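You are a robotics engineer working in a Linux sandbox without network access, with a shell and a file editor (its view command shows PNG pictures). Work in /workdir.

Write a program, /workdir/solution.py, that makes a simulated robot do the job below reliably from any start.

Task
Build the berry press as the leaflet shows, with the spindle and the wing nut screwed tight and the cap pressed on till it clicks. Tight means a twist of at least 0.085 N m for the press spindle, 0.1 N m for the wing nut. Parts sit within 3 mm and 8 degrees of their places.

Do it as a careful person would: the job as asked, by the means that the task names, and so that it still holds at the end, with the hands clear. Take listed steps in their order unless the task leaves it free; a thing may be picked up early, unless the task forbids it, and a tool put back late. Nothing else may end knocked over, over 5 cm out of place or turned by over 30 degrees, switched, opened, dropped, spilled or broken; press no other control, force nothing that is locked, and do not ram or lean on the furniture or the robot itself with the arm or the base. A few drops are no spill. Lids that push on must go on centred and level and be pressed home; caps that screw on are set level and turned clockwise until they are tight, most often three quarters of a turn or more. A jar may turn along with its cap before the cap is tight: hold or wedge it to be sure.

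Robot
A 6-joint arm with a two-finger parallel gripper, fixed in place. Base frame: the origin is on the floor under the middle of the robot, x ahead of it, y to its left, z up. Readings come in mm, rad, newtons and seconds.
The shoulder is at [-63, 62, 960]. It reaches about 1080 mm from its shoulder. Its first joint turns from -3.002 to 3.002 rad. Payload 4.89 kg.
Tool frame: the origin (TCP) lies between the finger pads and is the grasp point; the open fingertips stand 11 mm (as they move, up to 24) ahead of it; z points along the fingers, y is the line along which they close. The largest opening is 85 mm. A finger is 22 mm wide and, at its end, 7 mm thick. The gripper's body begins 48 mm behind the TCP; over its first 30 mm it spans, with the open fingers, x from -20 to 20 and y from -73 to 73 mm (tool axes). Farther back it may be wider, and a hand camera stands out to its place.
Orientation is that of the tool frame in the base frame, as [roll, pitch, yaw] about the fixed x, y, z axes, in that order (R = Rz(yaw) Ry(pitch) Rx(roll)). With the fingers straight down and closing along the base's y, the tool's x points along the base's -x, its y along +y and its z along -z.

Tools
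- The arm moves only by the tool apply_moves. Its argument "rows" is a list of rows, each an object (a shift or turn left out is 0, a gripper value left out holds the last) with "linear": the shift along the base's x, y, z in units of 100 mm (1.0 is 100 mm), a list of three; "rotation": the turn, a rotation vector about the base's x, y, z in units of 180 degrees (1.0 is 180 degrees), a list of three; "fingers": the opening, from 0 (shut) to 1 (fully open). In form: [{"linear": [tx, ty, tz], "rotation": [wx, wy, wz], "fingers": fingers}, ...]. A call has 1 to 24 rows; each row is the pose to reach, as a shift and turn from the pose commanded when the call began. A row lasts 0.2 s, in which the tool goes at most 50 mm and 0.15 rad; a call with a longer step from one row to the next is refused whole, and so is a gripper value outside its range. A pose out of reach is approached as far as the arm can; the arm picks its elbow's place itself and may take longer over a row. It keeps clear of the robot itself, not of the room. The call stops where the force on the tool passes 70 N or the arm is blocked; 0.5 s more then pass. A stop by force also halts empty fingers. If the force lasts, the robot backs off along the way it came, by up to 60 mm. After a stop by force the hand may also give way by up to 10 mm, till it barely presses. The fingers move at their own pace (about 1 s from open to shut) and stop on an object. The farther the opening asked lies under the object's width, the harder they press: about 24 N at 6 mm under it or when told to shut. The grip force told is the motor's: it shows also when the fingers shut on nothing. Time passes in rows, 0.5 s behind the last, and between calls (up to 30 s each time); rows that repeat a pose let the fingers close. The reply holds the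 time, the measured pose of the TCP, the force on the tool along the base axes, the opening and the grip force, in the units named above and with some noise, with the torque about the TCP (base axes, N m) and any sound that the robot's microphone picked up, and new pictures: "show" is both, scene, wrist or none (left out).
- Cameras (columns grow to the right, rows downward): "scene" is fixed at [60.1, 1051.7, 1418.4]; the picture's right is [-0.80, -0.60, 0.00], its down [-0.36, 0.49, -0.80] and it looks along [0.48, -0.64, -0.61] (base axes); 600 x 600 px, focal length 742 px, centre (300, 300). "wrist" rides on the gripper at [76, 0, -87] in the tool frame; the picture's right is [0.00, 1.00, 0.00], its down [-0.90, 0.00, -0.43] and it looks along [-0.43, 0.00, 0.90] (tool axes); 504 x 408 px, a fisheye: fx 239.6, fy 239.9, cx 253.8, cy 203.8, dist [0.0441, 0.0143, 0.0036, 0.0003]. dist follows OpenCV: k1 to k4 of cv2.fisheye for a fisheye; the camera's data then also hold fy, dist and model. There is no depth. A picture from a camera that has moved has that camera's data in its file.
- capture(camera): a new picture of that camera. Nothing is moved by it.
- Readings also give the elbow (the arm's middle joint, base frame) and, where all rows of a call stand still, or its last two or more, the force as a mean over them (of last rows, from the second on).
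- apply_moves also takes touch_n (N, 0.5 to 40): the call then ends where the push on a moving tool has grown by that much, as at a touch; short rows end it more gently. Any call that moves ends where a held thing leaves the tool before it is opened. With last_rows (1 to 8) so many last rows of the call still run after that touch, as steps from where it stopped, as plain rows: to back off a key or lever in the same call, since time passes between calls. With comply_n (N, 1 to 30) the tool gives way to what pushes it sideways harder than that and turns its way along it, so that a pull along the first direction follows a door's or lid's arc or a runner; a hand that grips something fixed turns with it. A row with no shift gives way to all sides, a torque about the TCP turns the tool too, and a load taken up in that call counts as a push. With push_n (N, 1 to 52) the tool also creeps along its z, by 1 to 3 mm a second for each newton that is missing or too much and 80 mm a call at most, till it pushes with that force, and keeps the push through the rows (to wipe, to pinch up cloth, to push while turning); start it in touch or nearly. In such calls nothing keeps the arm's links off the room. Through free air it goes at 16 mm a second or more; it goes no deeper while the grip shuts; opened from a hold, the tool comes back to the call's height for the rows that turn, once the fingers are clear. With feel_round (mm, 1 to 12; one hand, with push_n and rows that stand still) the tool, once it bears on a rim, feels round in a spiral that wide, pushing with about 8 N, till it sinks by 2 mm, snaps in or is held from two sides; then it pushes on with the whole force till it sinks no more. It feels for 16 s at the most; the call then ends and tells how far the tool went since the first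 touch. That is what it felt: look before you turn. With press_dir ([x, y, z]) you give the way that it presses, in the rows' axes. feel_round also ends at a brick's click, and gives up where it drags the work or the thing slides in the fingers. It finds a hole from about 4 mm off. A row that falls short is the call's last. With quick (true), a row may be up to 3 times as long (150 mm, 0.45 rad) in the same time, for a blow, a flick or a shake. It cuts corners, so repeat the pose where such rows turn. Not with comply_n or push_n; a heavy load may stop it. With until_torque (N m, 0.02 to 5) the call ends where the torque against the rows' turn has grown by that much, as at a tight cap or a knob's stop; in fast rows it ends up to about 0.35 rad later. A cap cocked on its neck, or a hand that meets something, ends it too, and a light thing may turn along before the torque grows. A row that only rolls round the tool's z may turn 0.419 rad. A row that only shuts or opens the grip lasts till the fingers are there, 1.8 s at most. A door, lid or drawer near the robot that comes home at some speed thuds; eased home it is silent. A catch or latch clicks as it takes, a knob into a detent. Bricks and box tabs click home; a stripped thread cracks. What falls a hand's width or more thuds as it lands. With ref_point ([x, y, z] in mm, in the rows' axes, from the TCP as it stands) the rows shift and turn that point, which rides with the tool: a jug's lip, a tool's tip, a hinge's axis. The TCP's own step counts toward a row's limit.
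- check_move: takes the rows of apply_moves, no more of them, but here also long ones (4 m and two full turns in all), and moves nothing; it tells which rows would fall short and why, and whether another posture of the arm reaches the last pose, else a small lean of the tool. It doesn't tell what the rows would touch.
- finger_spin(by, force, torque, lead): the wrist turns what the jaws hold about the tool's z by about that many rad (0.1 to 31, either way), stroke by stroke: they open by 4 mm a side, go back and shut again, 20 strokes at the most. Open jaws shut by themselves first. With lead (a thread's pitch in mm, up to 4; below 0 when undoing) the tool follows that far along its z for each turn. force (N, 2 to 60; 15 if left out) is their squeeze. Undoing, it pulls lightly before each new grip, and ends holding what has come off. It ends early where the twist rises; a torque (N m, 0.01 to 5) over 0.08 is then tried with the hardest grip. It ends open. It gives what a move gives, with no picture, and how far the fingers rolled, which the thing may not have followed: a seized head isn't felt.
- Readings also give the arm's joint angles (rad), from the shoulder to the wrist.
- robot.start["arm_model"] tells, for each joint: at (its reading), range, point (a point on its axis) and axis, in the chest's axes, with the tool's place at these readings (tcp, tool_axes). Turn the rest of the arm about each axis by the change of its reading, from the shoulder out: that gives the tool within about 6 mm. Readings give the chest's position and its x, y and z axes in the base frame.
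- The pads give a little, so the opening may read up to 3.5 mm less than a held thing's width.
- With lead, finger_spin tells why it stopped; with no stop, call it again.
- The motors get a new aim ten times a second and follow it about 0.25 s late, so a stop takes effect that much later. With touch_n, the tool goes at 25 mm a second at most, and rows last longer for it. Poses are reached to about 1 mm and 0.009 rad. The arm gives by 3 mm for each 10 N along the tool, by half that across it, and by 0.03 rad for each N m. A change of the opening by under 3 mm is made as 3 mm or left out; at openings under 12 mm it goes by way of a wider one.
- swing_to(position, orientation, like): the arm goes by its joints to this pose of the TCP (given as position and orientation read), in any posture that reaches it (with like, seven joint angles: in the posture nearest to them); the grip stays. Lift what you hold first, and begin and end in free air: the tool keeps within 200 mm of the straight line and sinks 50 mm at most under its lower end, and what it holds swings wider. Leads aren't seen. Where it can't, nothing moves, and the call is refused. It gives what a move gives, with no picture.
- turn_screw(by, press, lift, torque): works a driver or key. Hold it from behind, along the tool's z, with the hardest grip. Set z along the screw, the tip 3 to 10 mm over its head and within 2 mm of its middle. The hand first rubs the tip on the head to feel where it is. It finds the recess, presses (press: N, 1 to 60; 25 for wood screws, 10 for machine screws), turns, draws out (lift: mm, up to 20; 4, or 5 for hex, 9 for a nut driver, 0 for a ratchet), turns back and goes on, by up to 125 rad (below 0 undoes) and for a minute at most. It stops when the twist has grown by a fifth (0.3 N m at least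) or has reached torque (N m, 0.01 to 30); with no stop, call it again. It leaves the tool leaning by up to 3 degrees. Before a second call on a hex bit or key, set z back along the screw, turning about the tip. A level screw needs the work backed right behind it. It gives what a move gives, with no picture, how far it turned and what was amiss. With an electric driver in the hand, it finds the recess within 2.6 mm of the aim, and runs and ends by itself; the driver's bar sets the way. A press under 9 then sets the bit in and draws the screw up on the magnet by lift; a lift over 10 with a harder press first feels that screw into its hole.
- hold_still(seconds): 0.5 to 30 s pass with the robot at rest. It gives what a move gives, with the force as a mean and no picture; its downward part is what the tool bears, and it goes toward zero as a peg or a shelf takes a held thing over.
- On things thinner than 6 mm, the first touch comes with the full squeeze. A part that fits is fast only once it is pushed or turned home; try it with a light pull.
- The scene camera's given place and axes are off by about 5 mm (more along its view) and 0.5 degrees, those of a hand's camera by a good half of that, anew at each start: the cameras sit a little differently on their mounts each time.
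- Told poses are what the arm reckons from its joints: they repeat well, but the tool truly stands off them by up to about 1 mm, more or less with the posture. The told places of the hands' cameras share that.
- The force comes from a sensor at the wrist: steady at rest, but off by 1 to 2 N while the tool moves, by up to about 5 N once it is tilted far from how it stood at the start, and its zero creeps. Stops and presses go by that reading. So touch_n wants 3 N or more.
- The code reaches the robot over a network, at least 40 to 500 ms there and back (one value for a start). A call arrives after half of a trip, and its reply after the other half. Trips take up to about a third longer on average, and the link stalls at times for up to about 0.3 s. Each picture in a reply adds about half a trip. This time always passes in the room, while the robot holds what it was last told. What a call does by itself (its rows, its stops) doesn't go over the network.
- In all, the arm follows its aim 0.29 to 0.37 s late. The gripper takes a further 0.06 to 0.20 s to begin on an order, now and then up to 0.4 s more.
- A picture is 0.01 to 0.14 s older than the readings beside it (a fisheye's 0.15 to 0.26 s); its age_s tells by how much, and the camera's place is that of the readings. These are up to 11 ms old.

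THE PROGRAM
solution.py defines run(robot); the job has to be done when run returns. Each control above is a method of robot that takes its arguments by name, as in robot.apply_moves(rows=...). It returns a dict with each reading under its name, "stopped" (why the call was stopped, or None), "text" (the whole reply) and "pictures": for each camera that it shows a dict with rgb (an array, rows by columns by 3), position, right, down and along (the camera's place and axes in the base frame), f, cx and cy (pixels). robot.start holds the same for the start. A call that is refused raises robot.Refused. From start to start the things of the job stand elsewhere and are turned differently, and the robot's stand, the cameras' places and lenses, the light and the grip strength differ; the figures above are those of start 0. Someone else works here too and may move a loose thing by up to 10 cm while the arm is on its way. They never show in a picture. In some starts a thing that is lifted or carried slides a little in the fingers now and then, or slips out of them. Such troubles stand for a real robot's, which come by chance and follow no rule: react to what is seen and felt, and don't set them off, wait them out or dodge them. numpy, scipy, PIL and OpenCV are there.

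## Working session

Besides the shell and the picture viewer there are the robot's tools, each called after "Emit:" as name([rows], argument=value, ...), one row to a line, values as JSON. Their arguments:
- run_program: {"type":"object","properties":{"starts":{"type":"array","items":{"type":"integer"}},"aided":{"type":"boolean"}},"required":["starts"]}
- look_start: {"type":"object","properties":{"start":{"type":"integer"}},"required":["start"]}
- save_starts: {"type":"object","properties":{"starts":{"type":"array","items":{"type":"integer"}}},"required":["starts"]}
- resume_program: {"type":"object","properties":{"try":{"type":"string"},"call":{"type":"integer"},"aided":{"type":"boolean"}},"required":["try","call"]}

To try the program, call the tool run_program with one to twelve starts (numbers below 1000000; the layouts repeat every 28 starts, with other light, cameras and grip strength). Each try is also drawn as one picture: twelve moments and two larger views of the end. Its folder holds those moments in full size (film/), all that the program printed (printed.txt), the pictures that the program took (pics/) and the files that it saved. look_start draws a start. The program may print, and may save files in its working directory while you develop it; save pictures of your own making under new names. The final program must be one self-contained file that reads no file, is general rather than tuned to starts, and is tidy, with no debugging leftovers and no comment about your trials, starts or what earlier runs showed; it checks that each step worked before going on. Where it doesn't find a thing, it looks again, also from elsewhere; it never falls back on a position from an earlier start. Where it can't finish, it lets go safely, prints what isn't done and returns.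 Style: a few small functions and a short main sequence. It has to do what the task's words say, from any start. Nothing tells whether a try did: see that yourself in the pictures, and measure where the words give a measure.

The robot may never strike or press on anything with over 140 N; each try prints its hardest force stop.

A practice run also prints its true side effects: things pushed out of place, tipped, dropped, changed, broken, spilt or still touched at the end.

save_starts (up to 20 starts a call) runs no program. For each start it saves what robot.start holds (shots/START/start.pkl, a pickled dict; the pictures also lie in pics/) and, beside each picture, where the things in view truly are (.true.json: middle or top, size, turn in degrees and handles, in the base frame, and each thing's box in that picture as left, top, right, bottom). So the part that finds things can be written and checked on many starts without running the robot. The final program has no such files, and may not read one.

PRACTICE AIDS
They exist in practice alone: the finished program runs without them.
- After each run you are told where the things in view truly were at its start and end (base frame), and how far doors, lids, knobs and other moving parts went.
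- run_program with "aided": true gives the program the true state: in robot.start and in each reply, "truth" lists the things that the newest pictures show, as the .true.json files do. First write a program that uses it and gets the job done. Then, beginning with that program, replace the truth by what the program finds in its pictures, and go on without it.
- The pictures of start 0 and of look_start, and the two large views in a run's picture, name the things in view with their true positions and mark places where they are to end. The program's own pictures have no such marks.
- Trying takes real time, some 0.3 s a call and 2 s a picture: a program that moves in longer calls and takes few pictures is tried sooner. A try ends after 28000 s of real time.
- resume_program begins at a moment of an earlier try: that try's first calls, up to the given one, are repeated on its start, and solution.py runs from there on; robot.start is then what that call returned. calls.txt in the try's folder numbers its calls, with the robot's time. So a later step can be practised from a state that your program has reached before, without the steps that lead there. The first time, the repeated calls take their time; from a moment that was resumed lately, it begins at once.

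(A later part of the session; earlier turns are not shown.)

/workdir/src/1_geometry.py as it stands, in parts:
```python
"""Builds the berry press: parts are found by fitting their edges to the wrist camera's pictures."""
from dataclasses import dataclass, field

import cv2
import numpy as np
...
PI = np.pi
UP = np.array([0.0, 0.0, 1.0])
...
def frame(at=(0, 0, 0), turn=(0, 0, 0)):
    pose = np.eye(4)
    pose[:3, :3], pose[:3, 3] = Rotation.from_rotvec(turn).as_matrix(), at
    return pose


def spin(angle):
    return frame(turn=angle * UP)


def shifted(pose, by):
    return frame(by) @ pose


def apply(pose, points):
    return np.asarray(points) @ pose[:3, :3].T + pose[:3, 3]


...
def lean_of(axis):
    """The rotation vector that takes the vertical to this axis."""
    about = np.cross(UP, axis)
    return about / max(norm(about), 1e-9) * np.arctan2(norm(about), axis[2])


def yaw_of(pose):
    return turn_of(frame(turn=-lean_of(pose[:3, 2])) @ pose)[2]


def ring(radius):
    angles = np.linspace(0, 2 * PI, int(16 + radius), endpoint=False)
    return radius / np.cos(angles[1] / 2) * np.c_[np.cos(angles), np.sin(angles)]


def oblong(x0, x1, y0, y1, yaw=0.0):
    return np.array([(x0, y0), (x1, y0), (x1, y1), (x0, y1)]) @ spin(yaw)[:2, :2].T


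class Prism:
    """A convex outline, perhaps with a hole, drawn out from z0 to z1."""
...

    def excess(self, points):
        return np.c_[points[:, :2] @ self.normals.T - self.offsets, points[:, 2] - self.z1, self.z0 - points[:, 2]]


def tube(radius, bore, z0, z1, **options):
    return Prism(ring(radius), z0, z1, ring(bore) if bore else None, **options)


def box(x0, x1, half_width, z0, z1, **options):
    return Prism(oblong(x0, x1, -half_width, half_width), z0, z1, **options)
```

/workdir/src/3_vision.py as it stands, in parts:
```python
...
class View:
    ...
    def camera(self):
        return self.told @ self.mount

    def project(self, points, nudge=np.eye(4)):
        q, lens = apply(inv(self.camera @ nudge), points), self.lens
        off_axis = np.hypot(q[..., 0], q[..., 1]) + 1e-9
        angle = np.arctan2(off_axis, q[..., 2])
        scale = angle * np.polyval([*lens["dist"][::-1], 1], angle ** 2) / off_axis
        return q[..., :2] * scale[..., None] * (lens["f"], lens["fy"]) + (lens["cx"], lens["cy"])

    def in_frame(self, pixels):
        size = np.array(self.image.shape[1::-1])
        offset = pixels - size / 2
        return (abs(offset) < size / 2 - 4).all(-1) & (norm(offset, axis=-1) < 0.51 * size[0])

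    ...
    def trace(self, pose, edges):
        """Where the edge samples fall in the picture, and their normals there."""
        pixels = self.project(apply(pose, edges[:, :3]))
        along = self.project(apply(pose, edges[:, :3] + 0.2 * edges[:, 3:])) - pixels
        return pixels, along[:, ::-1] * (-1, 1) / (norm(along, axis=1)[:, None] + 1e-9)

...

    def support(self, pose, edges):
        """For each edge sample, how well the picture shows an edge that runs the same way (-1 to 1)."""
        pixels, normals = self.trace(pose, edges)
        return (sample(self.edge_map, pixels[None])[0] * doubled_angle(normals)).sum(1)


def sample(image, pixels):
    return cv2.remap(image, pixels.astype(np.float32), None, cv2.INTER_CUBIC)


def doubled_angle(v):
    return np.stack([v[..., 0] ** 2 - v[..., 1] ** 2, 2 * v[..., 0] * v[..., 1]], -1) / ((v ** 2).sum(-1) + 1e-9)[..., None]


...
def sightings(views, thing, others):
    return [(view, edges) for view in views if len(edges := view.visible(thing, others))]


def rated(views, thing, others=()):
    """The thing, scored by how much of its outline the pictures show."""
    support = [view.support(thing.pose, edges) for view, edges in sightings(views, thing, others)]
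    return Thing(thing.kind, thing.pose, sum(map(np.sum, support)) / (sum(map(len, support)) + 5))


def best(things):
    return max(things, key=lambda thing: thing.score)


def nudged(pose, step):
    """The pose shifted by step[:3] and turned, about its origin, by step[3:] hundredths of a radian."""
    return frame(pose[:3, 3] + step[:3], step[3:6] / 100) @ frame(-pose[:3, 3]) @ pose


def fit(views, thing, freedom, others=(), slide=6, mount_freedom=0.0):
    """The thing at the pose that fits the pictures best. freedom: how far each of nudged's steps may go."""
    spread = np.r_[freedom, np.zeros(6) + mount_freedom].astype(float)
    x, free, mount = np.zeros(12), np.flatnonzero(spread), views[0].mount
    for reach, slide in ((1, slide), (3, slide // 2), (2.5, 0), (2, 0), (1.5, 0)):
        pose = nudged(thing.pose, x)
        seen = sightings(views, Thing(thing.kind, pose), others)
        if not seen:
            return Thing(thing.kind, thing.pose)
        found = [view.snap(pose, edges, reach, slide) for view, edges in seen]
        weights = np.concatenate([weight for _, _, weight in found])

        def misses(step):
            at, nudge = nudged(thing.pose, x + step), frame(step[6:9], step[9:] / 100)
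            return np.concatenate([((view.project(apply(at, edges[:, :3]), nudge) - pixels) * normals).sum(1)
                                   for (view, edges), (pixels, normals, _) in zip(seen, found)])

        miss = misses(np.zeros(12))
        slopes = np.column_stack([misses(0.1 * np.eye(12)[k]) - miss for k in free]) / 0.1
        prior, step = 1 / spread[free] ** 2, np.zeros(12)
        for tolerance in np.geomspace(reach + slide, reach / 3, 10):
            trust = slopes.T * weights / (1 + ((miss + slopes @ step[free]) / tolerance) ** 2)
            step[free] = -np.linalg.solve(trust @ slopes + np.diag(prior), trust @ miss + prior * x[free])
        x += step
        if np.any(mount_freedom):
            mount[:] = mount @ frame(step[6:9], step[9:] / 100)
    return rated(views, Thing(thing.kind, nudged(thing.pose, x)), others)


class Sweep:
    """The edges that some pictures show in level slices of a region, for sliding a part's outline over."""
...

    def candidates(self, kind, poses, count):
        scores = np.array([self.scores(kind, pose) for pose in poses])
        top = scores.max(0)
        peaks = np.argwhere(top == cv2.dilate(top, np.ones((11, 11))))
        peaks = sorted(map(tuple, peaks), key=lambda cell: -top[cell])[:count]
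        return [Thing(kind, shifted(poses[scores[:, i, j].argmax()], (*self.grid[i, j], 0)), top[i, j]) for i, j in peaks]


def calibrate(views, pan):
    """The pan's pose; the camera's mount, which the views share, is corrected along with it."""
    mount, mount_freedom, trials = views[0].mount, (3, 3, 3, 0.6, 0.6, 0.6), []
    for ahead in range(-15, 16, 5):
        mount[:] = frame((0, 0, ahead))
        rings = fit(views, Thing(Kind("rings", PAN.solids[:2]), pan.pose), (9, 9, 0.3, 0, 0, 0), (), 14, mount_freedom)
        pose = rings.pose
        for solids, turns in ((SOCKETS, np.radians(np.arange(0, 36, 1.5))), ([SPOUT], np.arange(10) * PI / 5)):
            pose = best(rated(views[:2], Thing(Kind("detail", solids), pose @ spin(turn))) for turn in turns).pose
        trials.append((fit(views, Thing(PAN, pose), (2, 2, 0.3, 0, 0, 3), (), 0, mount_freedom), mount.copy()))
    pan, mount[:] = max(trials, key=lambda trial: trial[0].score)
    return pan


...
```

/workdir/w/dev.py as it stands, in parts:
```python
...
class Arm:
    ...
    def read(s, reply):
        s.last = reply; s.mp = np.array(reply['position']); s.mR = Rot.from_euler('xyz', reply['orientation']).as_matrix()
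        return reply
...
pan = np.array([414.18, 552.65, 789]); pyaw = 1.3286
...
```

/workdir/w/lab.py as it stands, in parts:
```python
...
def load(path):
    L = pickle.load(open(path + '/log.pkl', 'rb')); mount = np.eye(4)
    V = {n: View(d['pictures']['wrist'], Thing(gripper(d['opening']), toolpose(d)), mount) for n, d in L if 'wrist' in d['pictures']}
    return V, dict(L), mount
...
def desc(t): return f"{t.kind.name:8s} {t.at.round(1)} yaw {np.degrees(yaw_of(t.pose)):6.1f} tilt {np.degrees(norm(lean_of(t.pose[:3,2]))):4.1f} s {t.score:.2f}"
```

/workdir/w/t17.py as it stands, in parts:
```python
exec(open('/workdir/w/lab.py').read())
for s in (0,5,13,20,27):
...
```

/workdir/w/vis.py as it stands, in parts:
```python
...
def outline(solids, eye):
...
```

```bash
cd /workdir && python3 - <<'E'
import re
g=open('src/1_geometry.py').read()
g=g.replace('''    def excess(self, points):
        return np.c_[points[:, :2] @ self.normals.T - self.offsets, points[:, 2] - self.z1, self.z0 - points[:, 2]]
''','''    def excess(self, points):
        return np.c_[points[:, :2] @ self.normals.T - self.offsets, points[:, 2] - self.z1, self.z0 - points[:, 2]]

    def distance(self, points):
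        outside = self.excess(points).max(1)
        if self.hole is None:
            return outside
        return np.maximum(outside, (self.hole[1] - points[:, :2] @ self.hole[0].T).min(1))
''').replace("from dataclasses import dataclass, field\n","from dataclasses import dataclass\nfrom functools import cached_property, lru_cache\n")
open('src/1_geometry.py','w').write(g)
E
cat > src/2_parts.py <<'E'


# ---------------------------------------------------------------- the kit (origins: middle of the underside)

TABLE_TOP, BOARD_TOP = 740.0, 750.0


@dataclass(frozen=True)
class Hold:
    """Where the fingertips go on a part, the width between them, and the yaws of the tool that fit there."""
    tips: tuple
    width: float
    yaws: tuple = (0, PI)
    cost: float = 0.0


@dataclass(eq=False)
class Kind:
    name: str
    solids: list
    period: float = 0.0             # the turn about z after which it looks the same; 0 if it is round
    holds: tuple = ()
    leans: tuple = ()               # tilts at which it may rest against the board's edge
    holder: Prism = None            # what it stands in on the board

    @cached_property
    def points(self):
        return np.vstack([solid.rims[:, :3] for solid in self.solids])

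    @cached_property
    def radius(self):
        return norm(self.points, axis=1).max()


@dataclass(eq=False)
class Thing:
    kind: Kind
    pose: np.ndarray
    score: float = 0.0              # how much of its outline the pictures showed

    @property
    def at(self):
        return self.pose[:3, 3]

    @property
    def points(self):
        return apply(self.pose, self.kind.points)


ANY_YAW = tuple(np.arange(12) * PI / 6)
SOCKETS = [Prism(oblong(41, 55.7, -13.8, 13.8, k * PI / 5), 24, 39, oblong(43.2, 53.5, -11.6, 11.6, k * PI / 5),
                 top_only=True) for k in range(10)]
SPOUT = Prism(oblong(-13, 13, -94, -73), 20, 31, top_only=True)
PAN = Kind("pan", [tube(74.3, 70.7, 0, 34, top_only=True), tube(11.4, 5, 20, 34, top_only=True), SPOUT] + SOCKETS, 2 * PI)
STAVE = Kind("stave", [box(-11, 11, 4.5, 0, 70), box(-2.5, 2.5, 8.5, 48.5, 54, top_only=True)], PI,
             (Hold((0, 0, 56), 9), Hold((0, 0, 56), 22, (PI / 2, -PI / 2), 5)),
             holder=box(-16, 16, 9.5, 0, 8, top_only=True))
HOOP = Kind("hoop", [tube(58, 55, 0, 14), box(57, 80, 6, 0, 14), box(-80, -57, 6, 0, 14)], PI,
            (Hold((71, 0, 2), 12), Hold((-71, 0, 2), 12)))
SPINDLE = Kind("spindle", [tube(7, 0, 0, 130), tube(4, 0, 130, 139)], 0, (Hold((0, 0, 104), 14, ANY_YAW),),
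               holder=tube(14, 7.5, 0, 12))
PLATE = Kind("plate", [tube(38.5, 0, 0, 12), tube(15, 7.5, 12, 66)], 0, (Hold((0, 0, 52), 29.5, ANY_YAW),), (0.16,))
BLOCK = Kind("block", [Prism(oblong(-30, 30, -14, 14), 0, 14, ring(7.6))], PI,
             (Hold((0, 0, 2), 28), Hold((0, 0, 2), 60, (PI / 2, -PI / 2), 40)))
WASHER = Kind("washer", [tube(14, 7.6, 0, 8)], 0, (Hold((0, 0, 1.5), 27.5, ANY_YAW),), (0.45, 0.75))
NUT = Kind("wing nut", [tube(13, 7.6, 0, 16), box(12, 41, 3.5, 3, 14), box(-41, -12, 3.5, 3, 14)], PI,
           (Hold((0, 0, 2), 26),))
CAP = Kind("cap", [tube(10.8, 0, 0, 18.5)], 0, (Hold((0, 0, 6), 21.6, ANY_YAW),))
KIT = {HOOP: 1, SPINDLE: 1, PLATE: 1, STAVE: 10, BLOCK: 2, NUT: 1, CAP: 1, WASHER: 1}

BOARD = Kind("board", [box(-143.5, 143.5, 368, 0, 10, top_only=True)], PI)
LEAFLET = Kind("leaflet", [box(148 + 0.47 * z, 400, 250, z, z + 25) for z in range(0, 250, 25)])    # in the board's frame


def fingertips(opening):
    """How far the fingertips stand ahead of the TCP."""
    return np.interp(opening, [0, 20, 40, 60, 85], [24, 23.7, 22, 19, 11])


@lru_cache
def gripper(opening):
    tip, inner = fingertips(opening), opening / 2
    halves = [(11, inner, inner + 8, tip - 22, tip), (11, inner, inner + 15, tip - 40, tip - 22),
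              (19, inner + 2, max(inner + 30, 64), -62, tip - 38)]
    fingers = [Prism(oblong(-x, x, y0, y1, yaw), z0, z1) for x, y0, y1, z0, z1 in halves for yaw in (0, PI)]
    return Kind("gripper", fingers + [box(-20, 20, 45, -80, -48), box(-58, 50, 45, -200, -80)])


CAMERA = Kind("camera", [box(45, 98, 16, -115, -83)])


def gap(a, b, enough):
    """About the least distance between two things, if it is under enough."""
    least = enough
    for p, q in ((a, b), (b, a)):
        points, (low, high) = apply(inv(q.pose), p.points), (q.kind.points.min(0), q.kind.points.max(0))
        points = points[((points > (*low[:2] - enough, -np.inf)) & (points < high + enough)).all(1)]
        if len(points):
            least = min(least, *(solid.distance(points).min() for solid in q.kind.solids))
    return least


def overlap(a, b):
    """Whether the middle of one thing lies in the other's outline."""
    return any(solid.excess(apply(inv(p.pose), [q.at]))[:, :-2].max() < 5
               for p, q in ((a, b), (b, a)) for solid in p.kind.solids)
E
python3 - <<'E'
v=open('/workdir/src/3_vision.py').read()
i=v.index('def nudged'); j=v.index('def fit(')
v=v[:i]+'''def nudged(pose, step):
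    """The pose shifted by step[:3] and turned by step[3:6] hundredths of a radian, in its own axes."""
    return pose @ frame(step[:3], step[3:6] / 100)


'''+v[j:]
i=v.index('def calibrate')
v=v[:i]+'''def fit_pan(views, pose, others=(), mount_freedom=0.0):
    """The pan near this place: first its rings, then the turn that suits the sockets and the spout."""
    rings = Thing(Kind("rings", PAN.solids[:2]), pose)
    pose = fit(views, rings, (9, 9, 0.3, 0, 0, 0), others, 14, mount_freedom).pose
    for solids, turns in ((SOCKETS, np.radians(np.arange(0, 36, 1.5))), ([SPOUT], np.arange(10) * PI / 5)):
        pose = best(rated(views[:2], Thing(Kind("detail", solids), pose @ spin(turn)), others) for turn in turns).pose
    return fit(views, Thing(PAN, pose), (2, 2, 0.3, 0, 0, 3), others, 0, mount_freedom)


def calibrate(views, pan):
    """The pan's pose; the camera's mount, which the views share, is corrected along with it."""
    mount, trials = views[0].mount, []
    for ahead in range(-15, 16, 5):
        mount[:] = frame((0, 0, ahead))
        trials.append((fit_pan(views, pan.pose, (), (3, 3, 3, 0.6, 0.6, 0.6)), mount.copy()))
    pan, mount[:] = max(trials, key=lambda trial: trial[0].score)
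    return pan


def nearest_views(views, thing, count=3):
    def distance(view):
        pixel = view.project(thing.at + 20 * UP)
        return norm(view.camera[:3, 3] - thing.at) + 1e3 * (not view.in_frame(pixel) or pixel[1] > 235)
    return sorted(views, key=distance)[:count]


@lru_cache
def in_holder(kind):
    return Kind(kind.name, kind.solids + [kind.holder]) if kind.holder else kind


def resting_poses(kind):
    turns = np.arange(0, kind.period, PI / 24) if kind.period else [0]
    levels = [BOARD_TOP] if kind.holder or kind is PAN else [TABLE_TOP, BOARD_TOP]
    leaning = [spin(turn) @ frame((0, 0, TABLE_TOP + 6), (lean, 0, 0)) for lean in kind.leans for turn in np.arange(8) * PI / 4]
    return [frame((0, 0, z), turn * UP) for z in levels for turn in turns] + leaning


def fit_resting(views, guess, others, slide=3):
    """The part near the guess: level on the table or the board, unless it fits clearly better tilted."""
    kind, shape, turn = guess.kind, in_holder(guess.kind), 8 * bool(guess.kind.period)
    level = frame(guess.at, yaw_of(guess.pose) * UP)
    if kind.holder:
        level[2, 3] = BOARD_TOP
        found = fit(views, Thing(shape, level), (5, 5, 0.3, 0, 0, turn), others, slide)
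        return Thing(kind, found.pose, found.score)
    starts = [guess.pose] + [level @ spin(k * PI / 2) @ frame((0, 0, TABLE_TOP + 6 - level[2, 3]), (lean, 0, 0))
                             for lean in kind.leans for k in range(4)]
    free = best(fit(views, Thing(kind, pose), (5, 5, 4, 12, 12, turn), others, slide) for pose in starts)
    level = frame(free.at, yaw_of(free.pose) * UP)
    level[2, 3] = min((TABLE_TOP, BOARD_TOP), key=lambda z: abs(z - free.at[2]))
    flat = fit(views, Thing(kind, level), (5, 5, 0.3, 0, 0, turn), others, 2)
    return flat if flat.score > 0.9 * free.score else free


def search(sweep, kind, count, others):
    """The likeliest places, clear of the other things, where the pictures show parts of this kind."""
    guesses = sweep.candidates(in_holder(kind), resting_poses(kind), 3 * count + 4, others)
    fits = [fit_resting(nearest_views(sweep.views, guess), Thing(kind, guess.pose), others) for guess in guesses]
    found = []
    for thing in sorted(fits, key=lambda thing: -thing.score):
        if not any(overlap(thing, other) for other in others + found):
            found.append(thing)
    return found


def find_board(sweep):
    poses = [frame((0, 0, TABLE_TOP), turn * UP) for turn in np.radians(np.arange(-5, 5.1, 0.5))]
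    return best(fit(sweep.views, guess, (3, 3, 0, 0, 0, 1), (), 2) for guess in sweep.candidates(BOARD, poses, 6))
'''
i=v.index('    def candidates'); j=v.index('def fit_pan')
v=v[:i]+'''    def candidates(self, kind, poses, count, others=()):
        scores = np.array([self.scores(kind, pose) for pose in poses])
        top = scores.max(0)
        peaks = sorted(map(tuple, np.argwhere(top == cv2.dilate(top, np.ones((9, 9))))), key=lambda cell: -top[cell])
        things = (Thing(kind, shifted(poses[scores[:, i, j].argmax()], (*self.grid[i, j], 0)), top[i, j]) for i, j in peaks)
        return list(islice((thing for thing in things if not any(overlap(thing, other) for other in others)), count))


'''+v[j:]
open('/workdir/src/3_vision.py','w').write(v)
g=open('/workdir/src/1_geometry.py').read()
g=g.replace("lru_cache\n","lru_cache\nfrom itertools import islice\n",1)
open('/workdir/src/1_geometry.py','w').write(g)
l=open('/workdir/w/lab.py').read()
l=l.replace("gripper(d['opening'])","gripper(round(d['opening']))")
open('/workdir/w/lab.py','w').write(l)
E
cat > w/t18.py <<'E'
exec(open('/workdir/w/lab.py').read())
import json
out=[]
for s in map(int,sys.argv[1:]):
    V,L,mount=load(f'runs/016_start{s}'); mount[:],pan=pickle.load(open(f'w/cal{s}.pkl','rb'))
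    sw=Sweep([V[f's{k}'] for k in range(11)],(200,-100),(790,1000))
    t0=time.time(); board=find_board(sw); print(s,desc(board),round(time.time()-t0,1))
    known=[Thing(PAN,pan),Thing(LEAFLET,board.pose)]
    for kind,n in KIT.items():
        t0=time.time()
        c=search(sw,kind,n,known)[:n+2]; known+=c[:n]
        tr=[t for t in L['start']['truth'] if kind.name in t['name']]
        print('   ',kind.name,round(time.time()-t0,1),' '.join(('*' if any(norm(x.at[:2]-t['centre'][:2])<7 for t in tr) else '')+(f'{x.at[0]:.0f},{x.at[1]:.0f},{x.at[2]:.0f}/{np.degrees(norm(lean_of(x.pose[:3,2]))):.0f}:' if n<10 else '')+f'{x.score:.2f}' for x in c))
E
python3 w/t18.py 1 2 3 > w/o1.txt 2>&1 & python3 w/t18.py 4 8 11 > w/o2.txt 2>&1; wait; cat w/o1.txt w/o2.txt
```

```text
1 board    [476.2 569.  740. ] yaw   -0.1 tilt  0.0 s 0.48 0.9
    hoop 3.4 *546,810,750/0:0.49 337,144,740/0:0.09 564,292,750/0:0.09
    spindle 1.3 561,430,750/0:0.45 352,301,750/0:0.15 380,406,750/0:0.15
    plate 6.7 *555,310,750/0:0.64 379,814,750/0:0.16 380,404,740/0:0.14
    stave 3.8 *0.40 *0.36 *0.36 *0.36 *0.35 *0.32 *0.31 *0.31 *0.30 *0.24 0.09 0.09
    block 2.7 *381,406,750/0:0.57 *451,406,750/0:0.50 464,179,744/7:0.28 350,301,745/10:0.28
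    wing nut 3.2 462,180,742/8:0.47 349,302,743/12:0.28 327,435,746/12:0.27
    cap 1.6 344,356,750/0:0.71 350,303,740/0:0.46 275,-42,750/0:0.26
    washer 8.1 *352,301,750/0:0.60 325,766,745/54:0.32 450,934,744/46:0.25
2 board    [574.2 519.  740. ] yaw    0.0 tilt  0.0 s 0.54 1.2
    hoop 4.1 *644,760,750/0:0.50 438,338,737/4:0.12 435,95,740/0:0.11
    spindle 1.4 660,380,750/0:0.52 436,296,750/0:0.22 549,355,750/0:0.18
    plate 7.2 *628,131,746/10:0.65 437,295,746/9:0.16 469,834,749/9:0.14
    stave 4.4 *0.44 *0.40 *0.38 *0.38 *0.36 *0.34 *0.33 *0.33 *0.32 *0.28 0.19 0.16
    block 3.1 *445,359,750/0:0.56 *550,355,750/0:0.55 437,296,744/4:0.32 396,577,738/3:0.31
    wing nut 3.6 433,244,750/0:0.48 435,296,740/0:0.28 495,152,745/8:0.28
    cap 1.7 494,154,750/0:0.68 435,299,740/0:0.44 422,719,727/4:0.30
    washer 8.5 *436,296,750/0:0.69 537,887,738/58:0.21 420,324,749/47:0.18
3 board    [475.9 568.5 740. ] yaw   -0.0 tilt  0.0 s 0.52 1.0
    hoop 3.5 *546,810,750/0:0.49 445,767,744/2:0.11 570,294,740/0:0.11
    spindle 1.4 561,430,750/0:0.48 358,237,750/0:0.15 341,422,750/0:0.13
    plate 7.3 *556,310,750/0:0.68 373,762,750/2:0.16 373,810,747/8:0.14
    stave 4.3 *0.41 *0.38 *0.38 *0.36 *0.36 *0.35 *0.32 *0.30 *0.29 *0.23 0.12 0.09
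    block 2.9 *341,422,750/0:0.55 *451,405,750/0:0.51 435,131,737/6:0.28 359,237,750/0:0.27
    wing nut 3.4 359,237,750/0:0.49 327,549,746/12:0.29 327,600,746/12:0.28
    cap 1.5 433,132,740/0:0.75 528,192,732/10:0.41 302,-66,749/9:0.20
    washer 7.8 *526,194,746/27:0.54 325,762,745/54:0.33 376,936,741/44:0.29
4 board    [574.7 519.9 740. ] yaw    0.0 tilt  0.0 s 0.53 1.0
    hoop 3.3 *645,761,750/0:0.53 571,675,750/0:0.12 294,-18,747/6:0.10
    spindle 1.3 660,381,750/0:0.54 460,230,750/0:0.15 443,387,750/0:0.12
    plate 6.6 *507,122,745/9:0.62 548,196,746/10:0.13 532,757,753/8:0.12
    stave 3.9 *0.47 *0.40 *0.40 *0.39 *0.36 *0.33 *0.33 *0.32 *0.30 *0.25 0.20 0.20
    block 2.8 *443,387,750/0:0.56 *550,355,750/0:0.54 397,560,739/2:0.31 460,230,750/0:0.29
    wing nut 3.2 459,230,750/0:0.50 436,252,739/5:0.27 414,550,740/0:0.23
    cap 1.6 550,196,750/0:0.73 613,98,750/0:0.27 371,329,737/7:0.24
    washer 8.3 *618,98,740/0:0.55 422,324,739/46:0.26 537,886,740/58:0.18
8 board    [476.1 518.5 740. ] yaw   -0.0 tilt  0.0 s 0.59 1.2
    hoop 4.1 *546,760,750/0:0.53 385,333,750/3:0.10 437,90,740/0:0.09
    spindle 1.4 561,379,750/0:0.49 381,235,750/0:0.17 558,144,750/0:0.15
    plate 7.1 *431,109,740/0:0.66 371,692,749/11:0.14 379,806,750/0:0.14
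    stave 4.3 *0.36 *0.36 *0.35 *0.32 *0.32 *0.31 *0.28 *0.28 *0.28 *0.26 0.14 0.10
    block 3.0 *381,354,750/0:0.58 *451,354,750/0:0.54 381,235,750/0:0.29 450,195,750/7:0.21
    wing nut 3.4 382,235,750/0:0.55 558,147,737/1:0.25 452,193,745/7:0.22
    cap 1.6 451,195,750/0:0.69 554,143,740/0:0.38 273,-48,740/0:0.26
    washer 8.6 *558,147,746/32:0.50 324,323,742/50:0.34 375,879,747/51:0.32
11 board    [524.8 519.3 740. ] yaw    0.1 tilt  0.0 s 0.58 1.0
    hoop 3.5 *594,761,750/0:0.50 385,93,740/0:0.11 485,94,740/0:0.11
    spindle 1.4 610,381,750/0:0.48 390,287,750/0:0.19 430,355,750/0:0.12
    plate 7.1 *605,261,750/0:0.69 499,362,746/9:0.13 432,362,743/6:0.11
    stave 4.5 *0.35 *0.34 *0.33 *0.32 *0.32 *0.32 *0.31 *0.30 *0.30 *0.29 0.16 0.15
    block 2.8 *430,355,750/0:0.56 *500,355,750/0:0.54 390,286,750/4:0.35 346,603,741/8:0.28
    wing nut 3.5 390,287,750/0:0.55 422,148,740/0:0.25 378,419,750/0:0.25
    cap 1.5 526,77,740/0:0.75 369,720,728/6:0.29 419,147,740/0:0.28
    washer 8.1 *423,150,748/44:0.40 374,324,745/57:0.33 373,712,748/60:0.30
```

```bash
cd /workdir && python3 - <<'E'
v=open('src/3_vision.py').read()
i=v.index('    def support'); j=v.index('def sample')
v=v[:i]+'''    def support(self, pose, edges):
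        """How many of the edge samples the picture shows; what lines of one direction alone give doesn't count."""
        pixels, normals = self.trace(pose, edges)
        shown = (sample(self.edge_map, pixels[None])[0] * doubled_angle(normals)).sum(1)
        return shown.sum() - norm((shown - shown.mean()) @ doubled_angle(normals))


'''+v[j:]
i=v.index('    support = [view.support'); j=v.index('def best(')
v=v[:i]+'''    seen = sightings(views, thing, others)
    shown = sum(view.support(thing.pose, edges) for view, edges in seen)
    return Thing(thing.kind, thing.pose, shown / (sum(len(edges) for _, edges in seen) + 5))


'''+v[j:]
open('src/3_vision.py','w').write(v)
E
python3 w/t18.py 1 2 3 > w/o1.txt 2>&1 & python3 w/t18.py 4 8 11 > w/o2.txt 2>&1; wait; cat w/o1.txt w/o2.txt | sed -E 's/[0-9]+,-?[0-9]+,[0-9]+\///g'
```

```text
1 board    [476.2 569.  740. ] yaw   -0.1 tilt  0.0 s 0.37 1.0
    hoop 3.7 *0:0.44 4:0.05 3:0.05
    spindle 1.5 0:0.41 0:0.11 0:0.10
    plate 7.3 *0:0.58 0:0.10 12:0.08
    stave 4.2 *0.34 *0.32 *0.31 *0.30 *0.28 *0.27 *0.26 *0.25 *0.23 *0.19 0.05 0.04
    block 3.0 *0:0.50 *0:0.39 10:0.25 7:0.23
    wing nut 3.1 0:0.35 12:0.20 3:0.17
    cap 1.3 0:0.67 0:0.33 0:0.17
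    washer 7.2 *0:0.50 54:0.24 46:0.21
2 board    [574.2 519.  740. ] yaw    0.0 tilt  0.0 s 0.42 1.0
    hoop 3.5 *0:0.45 0:0.08 0:0.08
    spindle 1.3 0:0.50 0:0.18 0:0.12
    plate 6.6 *10:0.60 9:0.09 9:0.09
    stave 4.1 *0.37 *0.37 *0.35 *0.31 *0.31 *0.30 *0.28 *0.28 *0.25 *0.25 0.08 0.07
    block 3.0 *0:0.48 *0:0.46 4:0.26 6:0.26
    wing nut 3.7 0:0.46 4:0.23 8:0.20
    cap 1.7 0:0.62 5:0.40 0:0.18
    washer 8.3 *0:0.64 58:0.11 26:0.10
3 board    [475.9 568.5 740. ] yaw   -0.0 tilt  0.0 s 0.40 0.9
    hoop 3.5 *0:0.43 2:0.07 1:0.07
    spindle 1.3 0:0.44 0:0.11 0:0.10
    plate 7.0 *0:0.64 8:0.12 0:0.09
    stave 4.2 *0.36 *0.35 *0.34 *0.33 *0.32 *0.31 *0.28 *0.22 *0.21 *0.16 0.09 0.03
    block 3.0 *0:0.45 *0:0.42 6:0.24 0:0.21
    wing nut 3.5 0:0.41 0:0.18 12:0.05
    cap 1.4 0:0.71 10:0.35 9:0.13
    washer 7.4 *29:0.50 54:0.26 44:0.24
4 board    [574.7 519.9 740. ] yaw    0.0 tilt  0.0 s 0.43 1.1
    hoop 3.5 *0:0.49 6:0.09 0:0.07
    spindle 1.5 0:0.52 0:0.11 0:0.09
    plate 7.2 *9:0.56 10:0.08 8:0.07
    stave 4.2 *0.42 *0.37 *0.36 *0.32 *0.30 *0.29 *0.28 *0.26 *0.25 *0.18 0.13 0.07
    block 2.9 *0:0.44 *0:0.42 0:0.22 7:0.19
    wing nut 3.2 0:0.45 6:0.13 5:0.08
    cap 1.4 0:0.70 3:0.21 7:0.15
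    washer 7.6 *0:0.43 46:0.21 45:0.11
8 board    [476.1 518.5 740. ] yaw   -0.0 tilt  0.0 s 0.48 1.0
    hoop 3.5 *0:0.49 0:0.06 4:0.05
    spindle 1.3 0:0.44 0:0.13 0:0.11
    plate 6.8 *0:0.60 7:0.10 11:0.09
    stave 4.2 *0.31 *0.29 *0.27 *0.27 *0.25 *0.24 *0.24 *0.24 *0.23 *0.21 0.06 0.05
    block 3.2 *0:0.50 *0:0.45 0:0.24 0:0.16
    wing nut 3.4 0:0.48 1:0.18 7:0.16
    cap 1.7 0:0.66 3:0.31 12:0.17
    washer 8.3 *32:0.43 50:0.28 51:0.26
11 board    [524.8 519.3 740. ] yaw    0.1 tilt  0.0 s 0.47 1.1
    hoop 3.3 *0:0.46 0:0.09 3:0.07
    spindle 1.3 0:0.45 0:0.15 0:0.08
    plate 7.1 *0:0.63 12:0.08 6:0.06
    stave 4.4 *0.32 *0.29 *0.28 *0.28 *0.27 *0.26 *0.26 *0.25 *0.25 *0.24 0.08 0.05
    block 3.1 *0:0.45 *0:0.43 4:0.29 2:0.07
    wing nut 3.4 0:0.47 0:0.21 5:0.19
    cap 1.4 0:0.73 3:0.23 6:0.16
    washer 7.8 *44:0.36 57:0.24 60:0.18
```

```bash
cd /workdir && for r in 007 012 013 014; do echo "== $r"; sed -n '/^def run/,$p' runs/${r}_start18/solution.py; done; echo; grep -n -i "spin\|twist\|rolled" runs/007_start18/printed.txt | head -12; tail -12 runs/012_start18/printed.txt | cut -c1-220;  tail -12 runs/014_start18/printed.txt | cut -c1-220
```

```text
== 007
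def run(robot):
    a = Arm(robot)
    a.go([400, 600, 950], tool(0))
    far = [(485, 850), (425, 850), (485, 805)]
    near = [(425, 805), (485, 760), (425, 760), (485, 715), (425, 715), (485, 670), (425, 670)]
    for n, (src, k) in enumerate(zip(far + near, [0, 2, 4, 6, 8, 1, 3, 5, 7, 9])):
        if src in far: R = tool(np.pi / 2, [0.4, 0, 0]); o = 36
        else: R = tool(0); o = 24
        p = np.array([*src, 803]) - 23.7 * R[:, 2]
        a.go([p[0], p[1], 900], R, fingers=o); a.go(p); a.go(a.p, fingers=0, rest=1)
        a.go(p + [0, 0, 15], step=8, rest=0); a.go([p[0], p[1], 900]); a.tell(f'held{n}')
        foot = R.T @ (np.array([*src, 750]) - p)
        ang = pyaw + k * np.pi / 5; s = pan + Rz(ang) @ [48.35, 0, 0]
        yaw = near_yaw(s, ang if src in far else ang + np.pi / 2)
        Q = Rz(yaw - split(R)[0]) @ R; q = s - Q @ foot
        a.go([p[0] - 20, p[1] - 50, 930], R); a.go([q[0], q[1], 930], Q); a.go(q + [0, 0, 4])
        if n in (2, 8, 9): a.shot(f'over{n}')
        a.go(q - [0, 0, 19], step=3, touch_n=5); a.tell('in')
        a.go(a.p, fingers=o - 6, rest=1); a.go([q[0], q[1], 900])
    a.go([pan[0], pan[1], 900], tool(bearing(pan)), fingers=85); a.shot('staves')
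    p = np.array([595, 760 - 71, 752 + 24]); R = tool(np.pi / 2)
    a.go([p[0], p[1], 900], R, fingers=30); a.go(p + [0, 0, 30]); a.shot('hooppre'); a.go(p); a.go(a.p, fingers=0, rest=1); a.tell('hoop grip'); a.shot('hoopgrip')
    a.go(p + [0, 0, 15], step=8); a.tell('lift'); a.go([p[0], p[1], 890]); a.tell('held'); a.shot('hoopheld'); a.shot('s', 'scene')
    q = pan + Rz(pyaw) @ [-71, 0, 0]
    a.go([q[0], q[1], 890], tool(pyaw)); a.go([q[0], q[1], 844 + 26 + 4]); a.shot('hoopover'); profile(a, 824 + 26 - 6); a.shot('hoopon'); a.shot('s', 'scene')
    a.go(a.p + [0, 0, 3]); a.go(a.p, fingers=24, rest=1); a.go(a.p + [0, 0, 80]); a.shot('hoopafter')
    p = np.array([610, 380, 889 - 35 + 24]); R = tool(bearing(p))
    a.go([p[0], p[1], 940], R, fingers=36); a.go(p); a.go(a.p, fingers=0, rest=1); a.tell('sp grip'); a.shot('spgrip')
    a.go(p + [0, 0, 20], step=8); a.tell('lift'); a.go([p[0], p[1], 990]); a.tell('held'); a.shot('spheld'); a.shot('s', 'scene')
    a.go([pan[0], pan[1], 990], tool(bearing(pan) + 2.5)); a.go([pan[0], pan[1], 784.3 + 128 + 4]); a.shot('spover'); a.tell('over')
    profile(a, 784.3 + 128 - 20, 8); a.shot('spin'); a.shot('s', 'scene')
    for i in range(12):
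        a.go(a.p, Rz(-0.4) @ a.R, push_n=6); a.p = a.mp - [0, 0, 1.8]; a.tell('turn')
        if abs(a.last['torque'][2]) > 0.12: break
    print(a.last['text'])
    a.save()
== 012
def run(robot):
    a = Arm(robot); up = 2 + tip(25)
    def rows(rs, **kw):
        a.read(robot.apply_moves(rows=rs, **kw)); a.p, a.R = a.mp, a.mR
    def regrip(z):
        rows([row(0, 0, 38), row(30, 0), row(30, 0)] + [row(30, -np.pi * k / 8) for k in range(1, 9)] + [row(30, -np.pi)])
        dz = z + up - a.mp[2]
        rows([row(dz), row(dz), row(dz, 0, 0)]); a.tell('regrip'); print(a.last['time'], a.last['joint angles'][-1])
    z = 894
    while z > 887.3:
        regrip(z); z -= 0.75
        rows([row(-0.75 * k / 8, np.pi * k / 8) for k in range(1, 9)], until_torque=0.12); a.tell('turn'); print('   bottom', a.mp[2] - up, a.last['time'], a.last['joint angles'][-1])
        if a.last['stopped']: break
    done = False
    for s in range(5):
        regrip(z); a.shot('re%d' % s); z -= 0.75
        for k in range(1, 17):
            rows([row(0, np.pi / 32), row(0, np.pi / 16)]); a.tell('turn'); print('   bottom', a.mp[2] - up, a.last['time'], a.last['joint angles'][-1])
            if abs(a.last['torque'][2] - 0.03) > 0.13: done = True; break
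        if done: break
    print(a.last['text'])
    a.shot('nutturned'); rows([row(0, 0, 40), row(40, 0)]); a.shot('after'); a.shot('s', 'scene')
    c = np.array([424.3, 170.7, 750]); up = 6 + tip(21); p = c + [0, 0, up]
    a.go([a.p[0], a.p[1], 970]); a.go([p[0], p[1], 900], tool(0.353), fingers=38); a.go(p + [0, 0, 30]); a.shot('cappre'); a.go(p); a.go(a.p, fingers=0); a.tell('grip'); a.shot('capgrip')
    a.go(p + [0, 0, 15], step=8, rest=0); a.go([p[0], p[1], 930 + up]); a.tell('held'); a.shot('capheld')
    a.go([pan[0], pan[1], 930 + up], tool(bearing(pan))); a.go([pan[0], pan[1], 918 + up]); a.shot('capover')
    a.save()
== 013
def run(robot):
    a = Arm(robot); up = 6 + tip(21)
    a.go([pan[0], pan[1], 890 + up], step=3, touch_n=4); a.tell('down'); print('   bottom', a.mp[2] - up); a.shot('capon')
    for i in range(22):
        a.go(a.p - [0, 0, 1.2], rest=0); a.tell('push'); print('   bottom', a.mp[2] - up, [k for k in a.last if k not in ('time','position','orientation','wrist_force','torque','opening','grip_force','joint angles','elbow','chest position','chest axes','text','pictures','stopped')])
        if 'click' in a.last['text']: print(a.last['text'])
        if a.last['wrist_force'][2] > 48: break
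    a.shot('pushed'); a.go(a.mp + [0, 0, 0.1]); a.go(a.p, fingers=40); a.go(a.p + [0, 0, 40]); a.shot('after'); a.shot('s', 'scene')
    for k in range(3):
        a.go([pan[0], pan[1], 985], around(pan, bearing(pan) + k - 1, -0.35)); a.shot('v%d' % k)
    a.save()
== 014
def run(robot):
    a = Arm(robot); up = 6 + tip(21)
    a.go([pan[0], pan[1], 890 + up], step=3, touch_n=4); a.tell('down'); print('   bottom', a.mp[2] - up); a.shot('capon')
    a.go(a.p, fingers=36); a.go([pan[0], pan[1], 956]); a.shot('rel'); a.go(a.p, fingers=0); a.shot('shut')
    a.go([pan[0], pan[1], 935], step=3, touch_n=4); a.tell('touch')
    for f in (10, 25, 45):
        a.read(robot.apply_moves(rows=[{}] * 8, push_n=f)); a.tell('push'); print(a.last.get('heard')); print(a.last['text'])
    a.p = a.mp
    a.go(a.p + [0, 0, 50]); a.tell('up'); a.go(a.p, fingers=60); a.shot('after'); a.shot('s', 'scene')
    a.save()

orientation: [-3.141, 0.004, 3.068]
wrist_force: [-0.6, -0.7, -0.3]
torque: [0.09, -0.11, 0.19]
opening: 26.0
grip_force: 31.5
joint angles: [0.798, 0.48, 0.0, 1.58, 2.061, 1.573, 0.871]
elbow: [191.8, 145.1, 1337.1]
joints allow a turn about the tool's z of: [2.094, -3.84]
chest position: [-0.0, -0.1, 960.1]
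chest axes: [[1.0, 0.0, 0.0], [0.0, 1.0, 0.0], [0.0, 0.0, 1.0]]
grip p [424.2, 171.1, 780.0] err [-0.1  0.4  0.4] [-2.  4.  5.] F [-0.78, -0.43, -0.16] T [0.06, -0.14, 0.03] o 21.6 32.0  
held p [423.8, 171.1, 960.2] err [-0.5  0.4  0.6] [-2.  4.  5.] F [-0.8, -0.4, -1.1] T [0.05, -0.14, 0.01] o 21.6 31.7  
wrist_force: [-6.5, -7.0, 45.2]
mean force: [-6.26, -6.61, 42.33]
torque: [-0.14, 0.14, 0.03]
opening: 0.0
grip_force: 21.8
joint angles: [0.796, 0.447, 0.0, 1.534, 1.984, 1.574, -0.002]
elbow: [182.8, 136.1, 1342.9]
joints allow a turn about the tool's z of: [2.967, -2.967]
chest position: [-0.7, -1.0, 960.0]
chest axes: [[1.0, 0.0, 0.0008], [0.0, 1.0, 0.001], [-0.0008, -0.001, 1.0]]
RESYNC None [ -0.1  -0.8 -21.8]
up p [414.6, 552.1, 975.3] err [0. 0. 0.] [0. 0. 0.] F [-0.8, -0.9, -1.4] T [0.12, -0.13, -0.01] o 0.0 23.3  
```

```bash
cd /workdir && python3 - <<'E'
import pickle,glob,json,numpy as np
rows=[]
for s in range(28):
    T={}
    for f in glob.glob(f'shots/{s}/pics/*.true.json'):
        d=json.load(open(f)); d=d['things'] if isinstance(d,dict) else d
        for t in d:
            c=t.get('centre') or t.get('top')
            rows.append((np.hypot(c[0]-60,c[1]),s,t['name'],c))
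rows.sort()
seen=set()
for r in rows[:14]: print(r)
print()
for r in [r for r in rows if 'stave' not in r[2]][-8:]: print(r)
E
```

```text
(np.float64(362.067673232505), 9, 'thrust washer', [373.0, 182.0, 744.0])
(np.float64(362.067673232505), 9, 'thrust washer', [373.0, 182.0, 744.0])
(np.float64(362.49827585796874), 23, 'thrust washer', [422.0, -19.0, 744.0])
(np.float64(362.49827585796874), 23, 'thrust washer', [422.0, -19.0, 744.0])
(np.float64(365.41072781186926), 25, 'thrust washer', [354.0, 217.0, 754.0])
(np.float64(365.41072781186926), 25, 'thrust washer', [354.0, 217.0, 754.0])
(np.float64(375.11065034200243), 25, 'pressing plate', [418.0, 112.0, 778.0])
(np.float64(375.11065034200243), 25, 'pressing plate', [418.0, 112.0, 778.0])
(np.float64(377.1604433129222), 22, 'thrust washer', [425.0, 95.0, 744.0])
(np.float64(377.1604433129222), 22, 'thrust washer', [425.0, 95.0, 744.0])
(np.float64(385.72140205075476), 8, 'pressing plate', [430.0, 109.0, 773.0])
(np.float64(385.72140205075476), 8, 'pressing plate', [430.0, 109.0, 773.0])
(np.float64(388.2087067544982), 24, 'thrust washer', [369.0, 235.0, 754.0])
(np.float64(388.2087067544982), 24, 'thrust washer', [369.0, 235.0, 754.0])

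(np.float64(959.0750752678332), 2, 'steel hoop', [645.0, 760.0, 757.0])
(np.float64(959.0750752678332), 2, 'steel hoop', [645.0, 760.0, 757.0])
(np.float64(959.0750752678332), 4, 'steel hoop', [645.0, 760.0, 757.0])
(np.float64(959.0750752678332), 4, 'steel hoop', [645.0, 760.0, 757.0])
(np.float64(959.0750752678332), 6, 'steel hoop', [645.0, 760.0, 757.0])
(np.float64(959.0750752678332), 6, 'steel hoop', [645.0, 760.0, 757.0])
(np.float64(965.0222795355556), 19, 'steel hoop', [572.0, 818.0, 757.0])
(np.float64(965.0222795355556), 19, 'steel hoop', [572.0, 818.0, 757.0])
```

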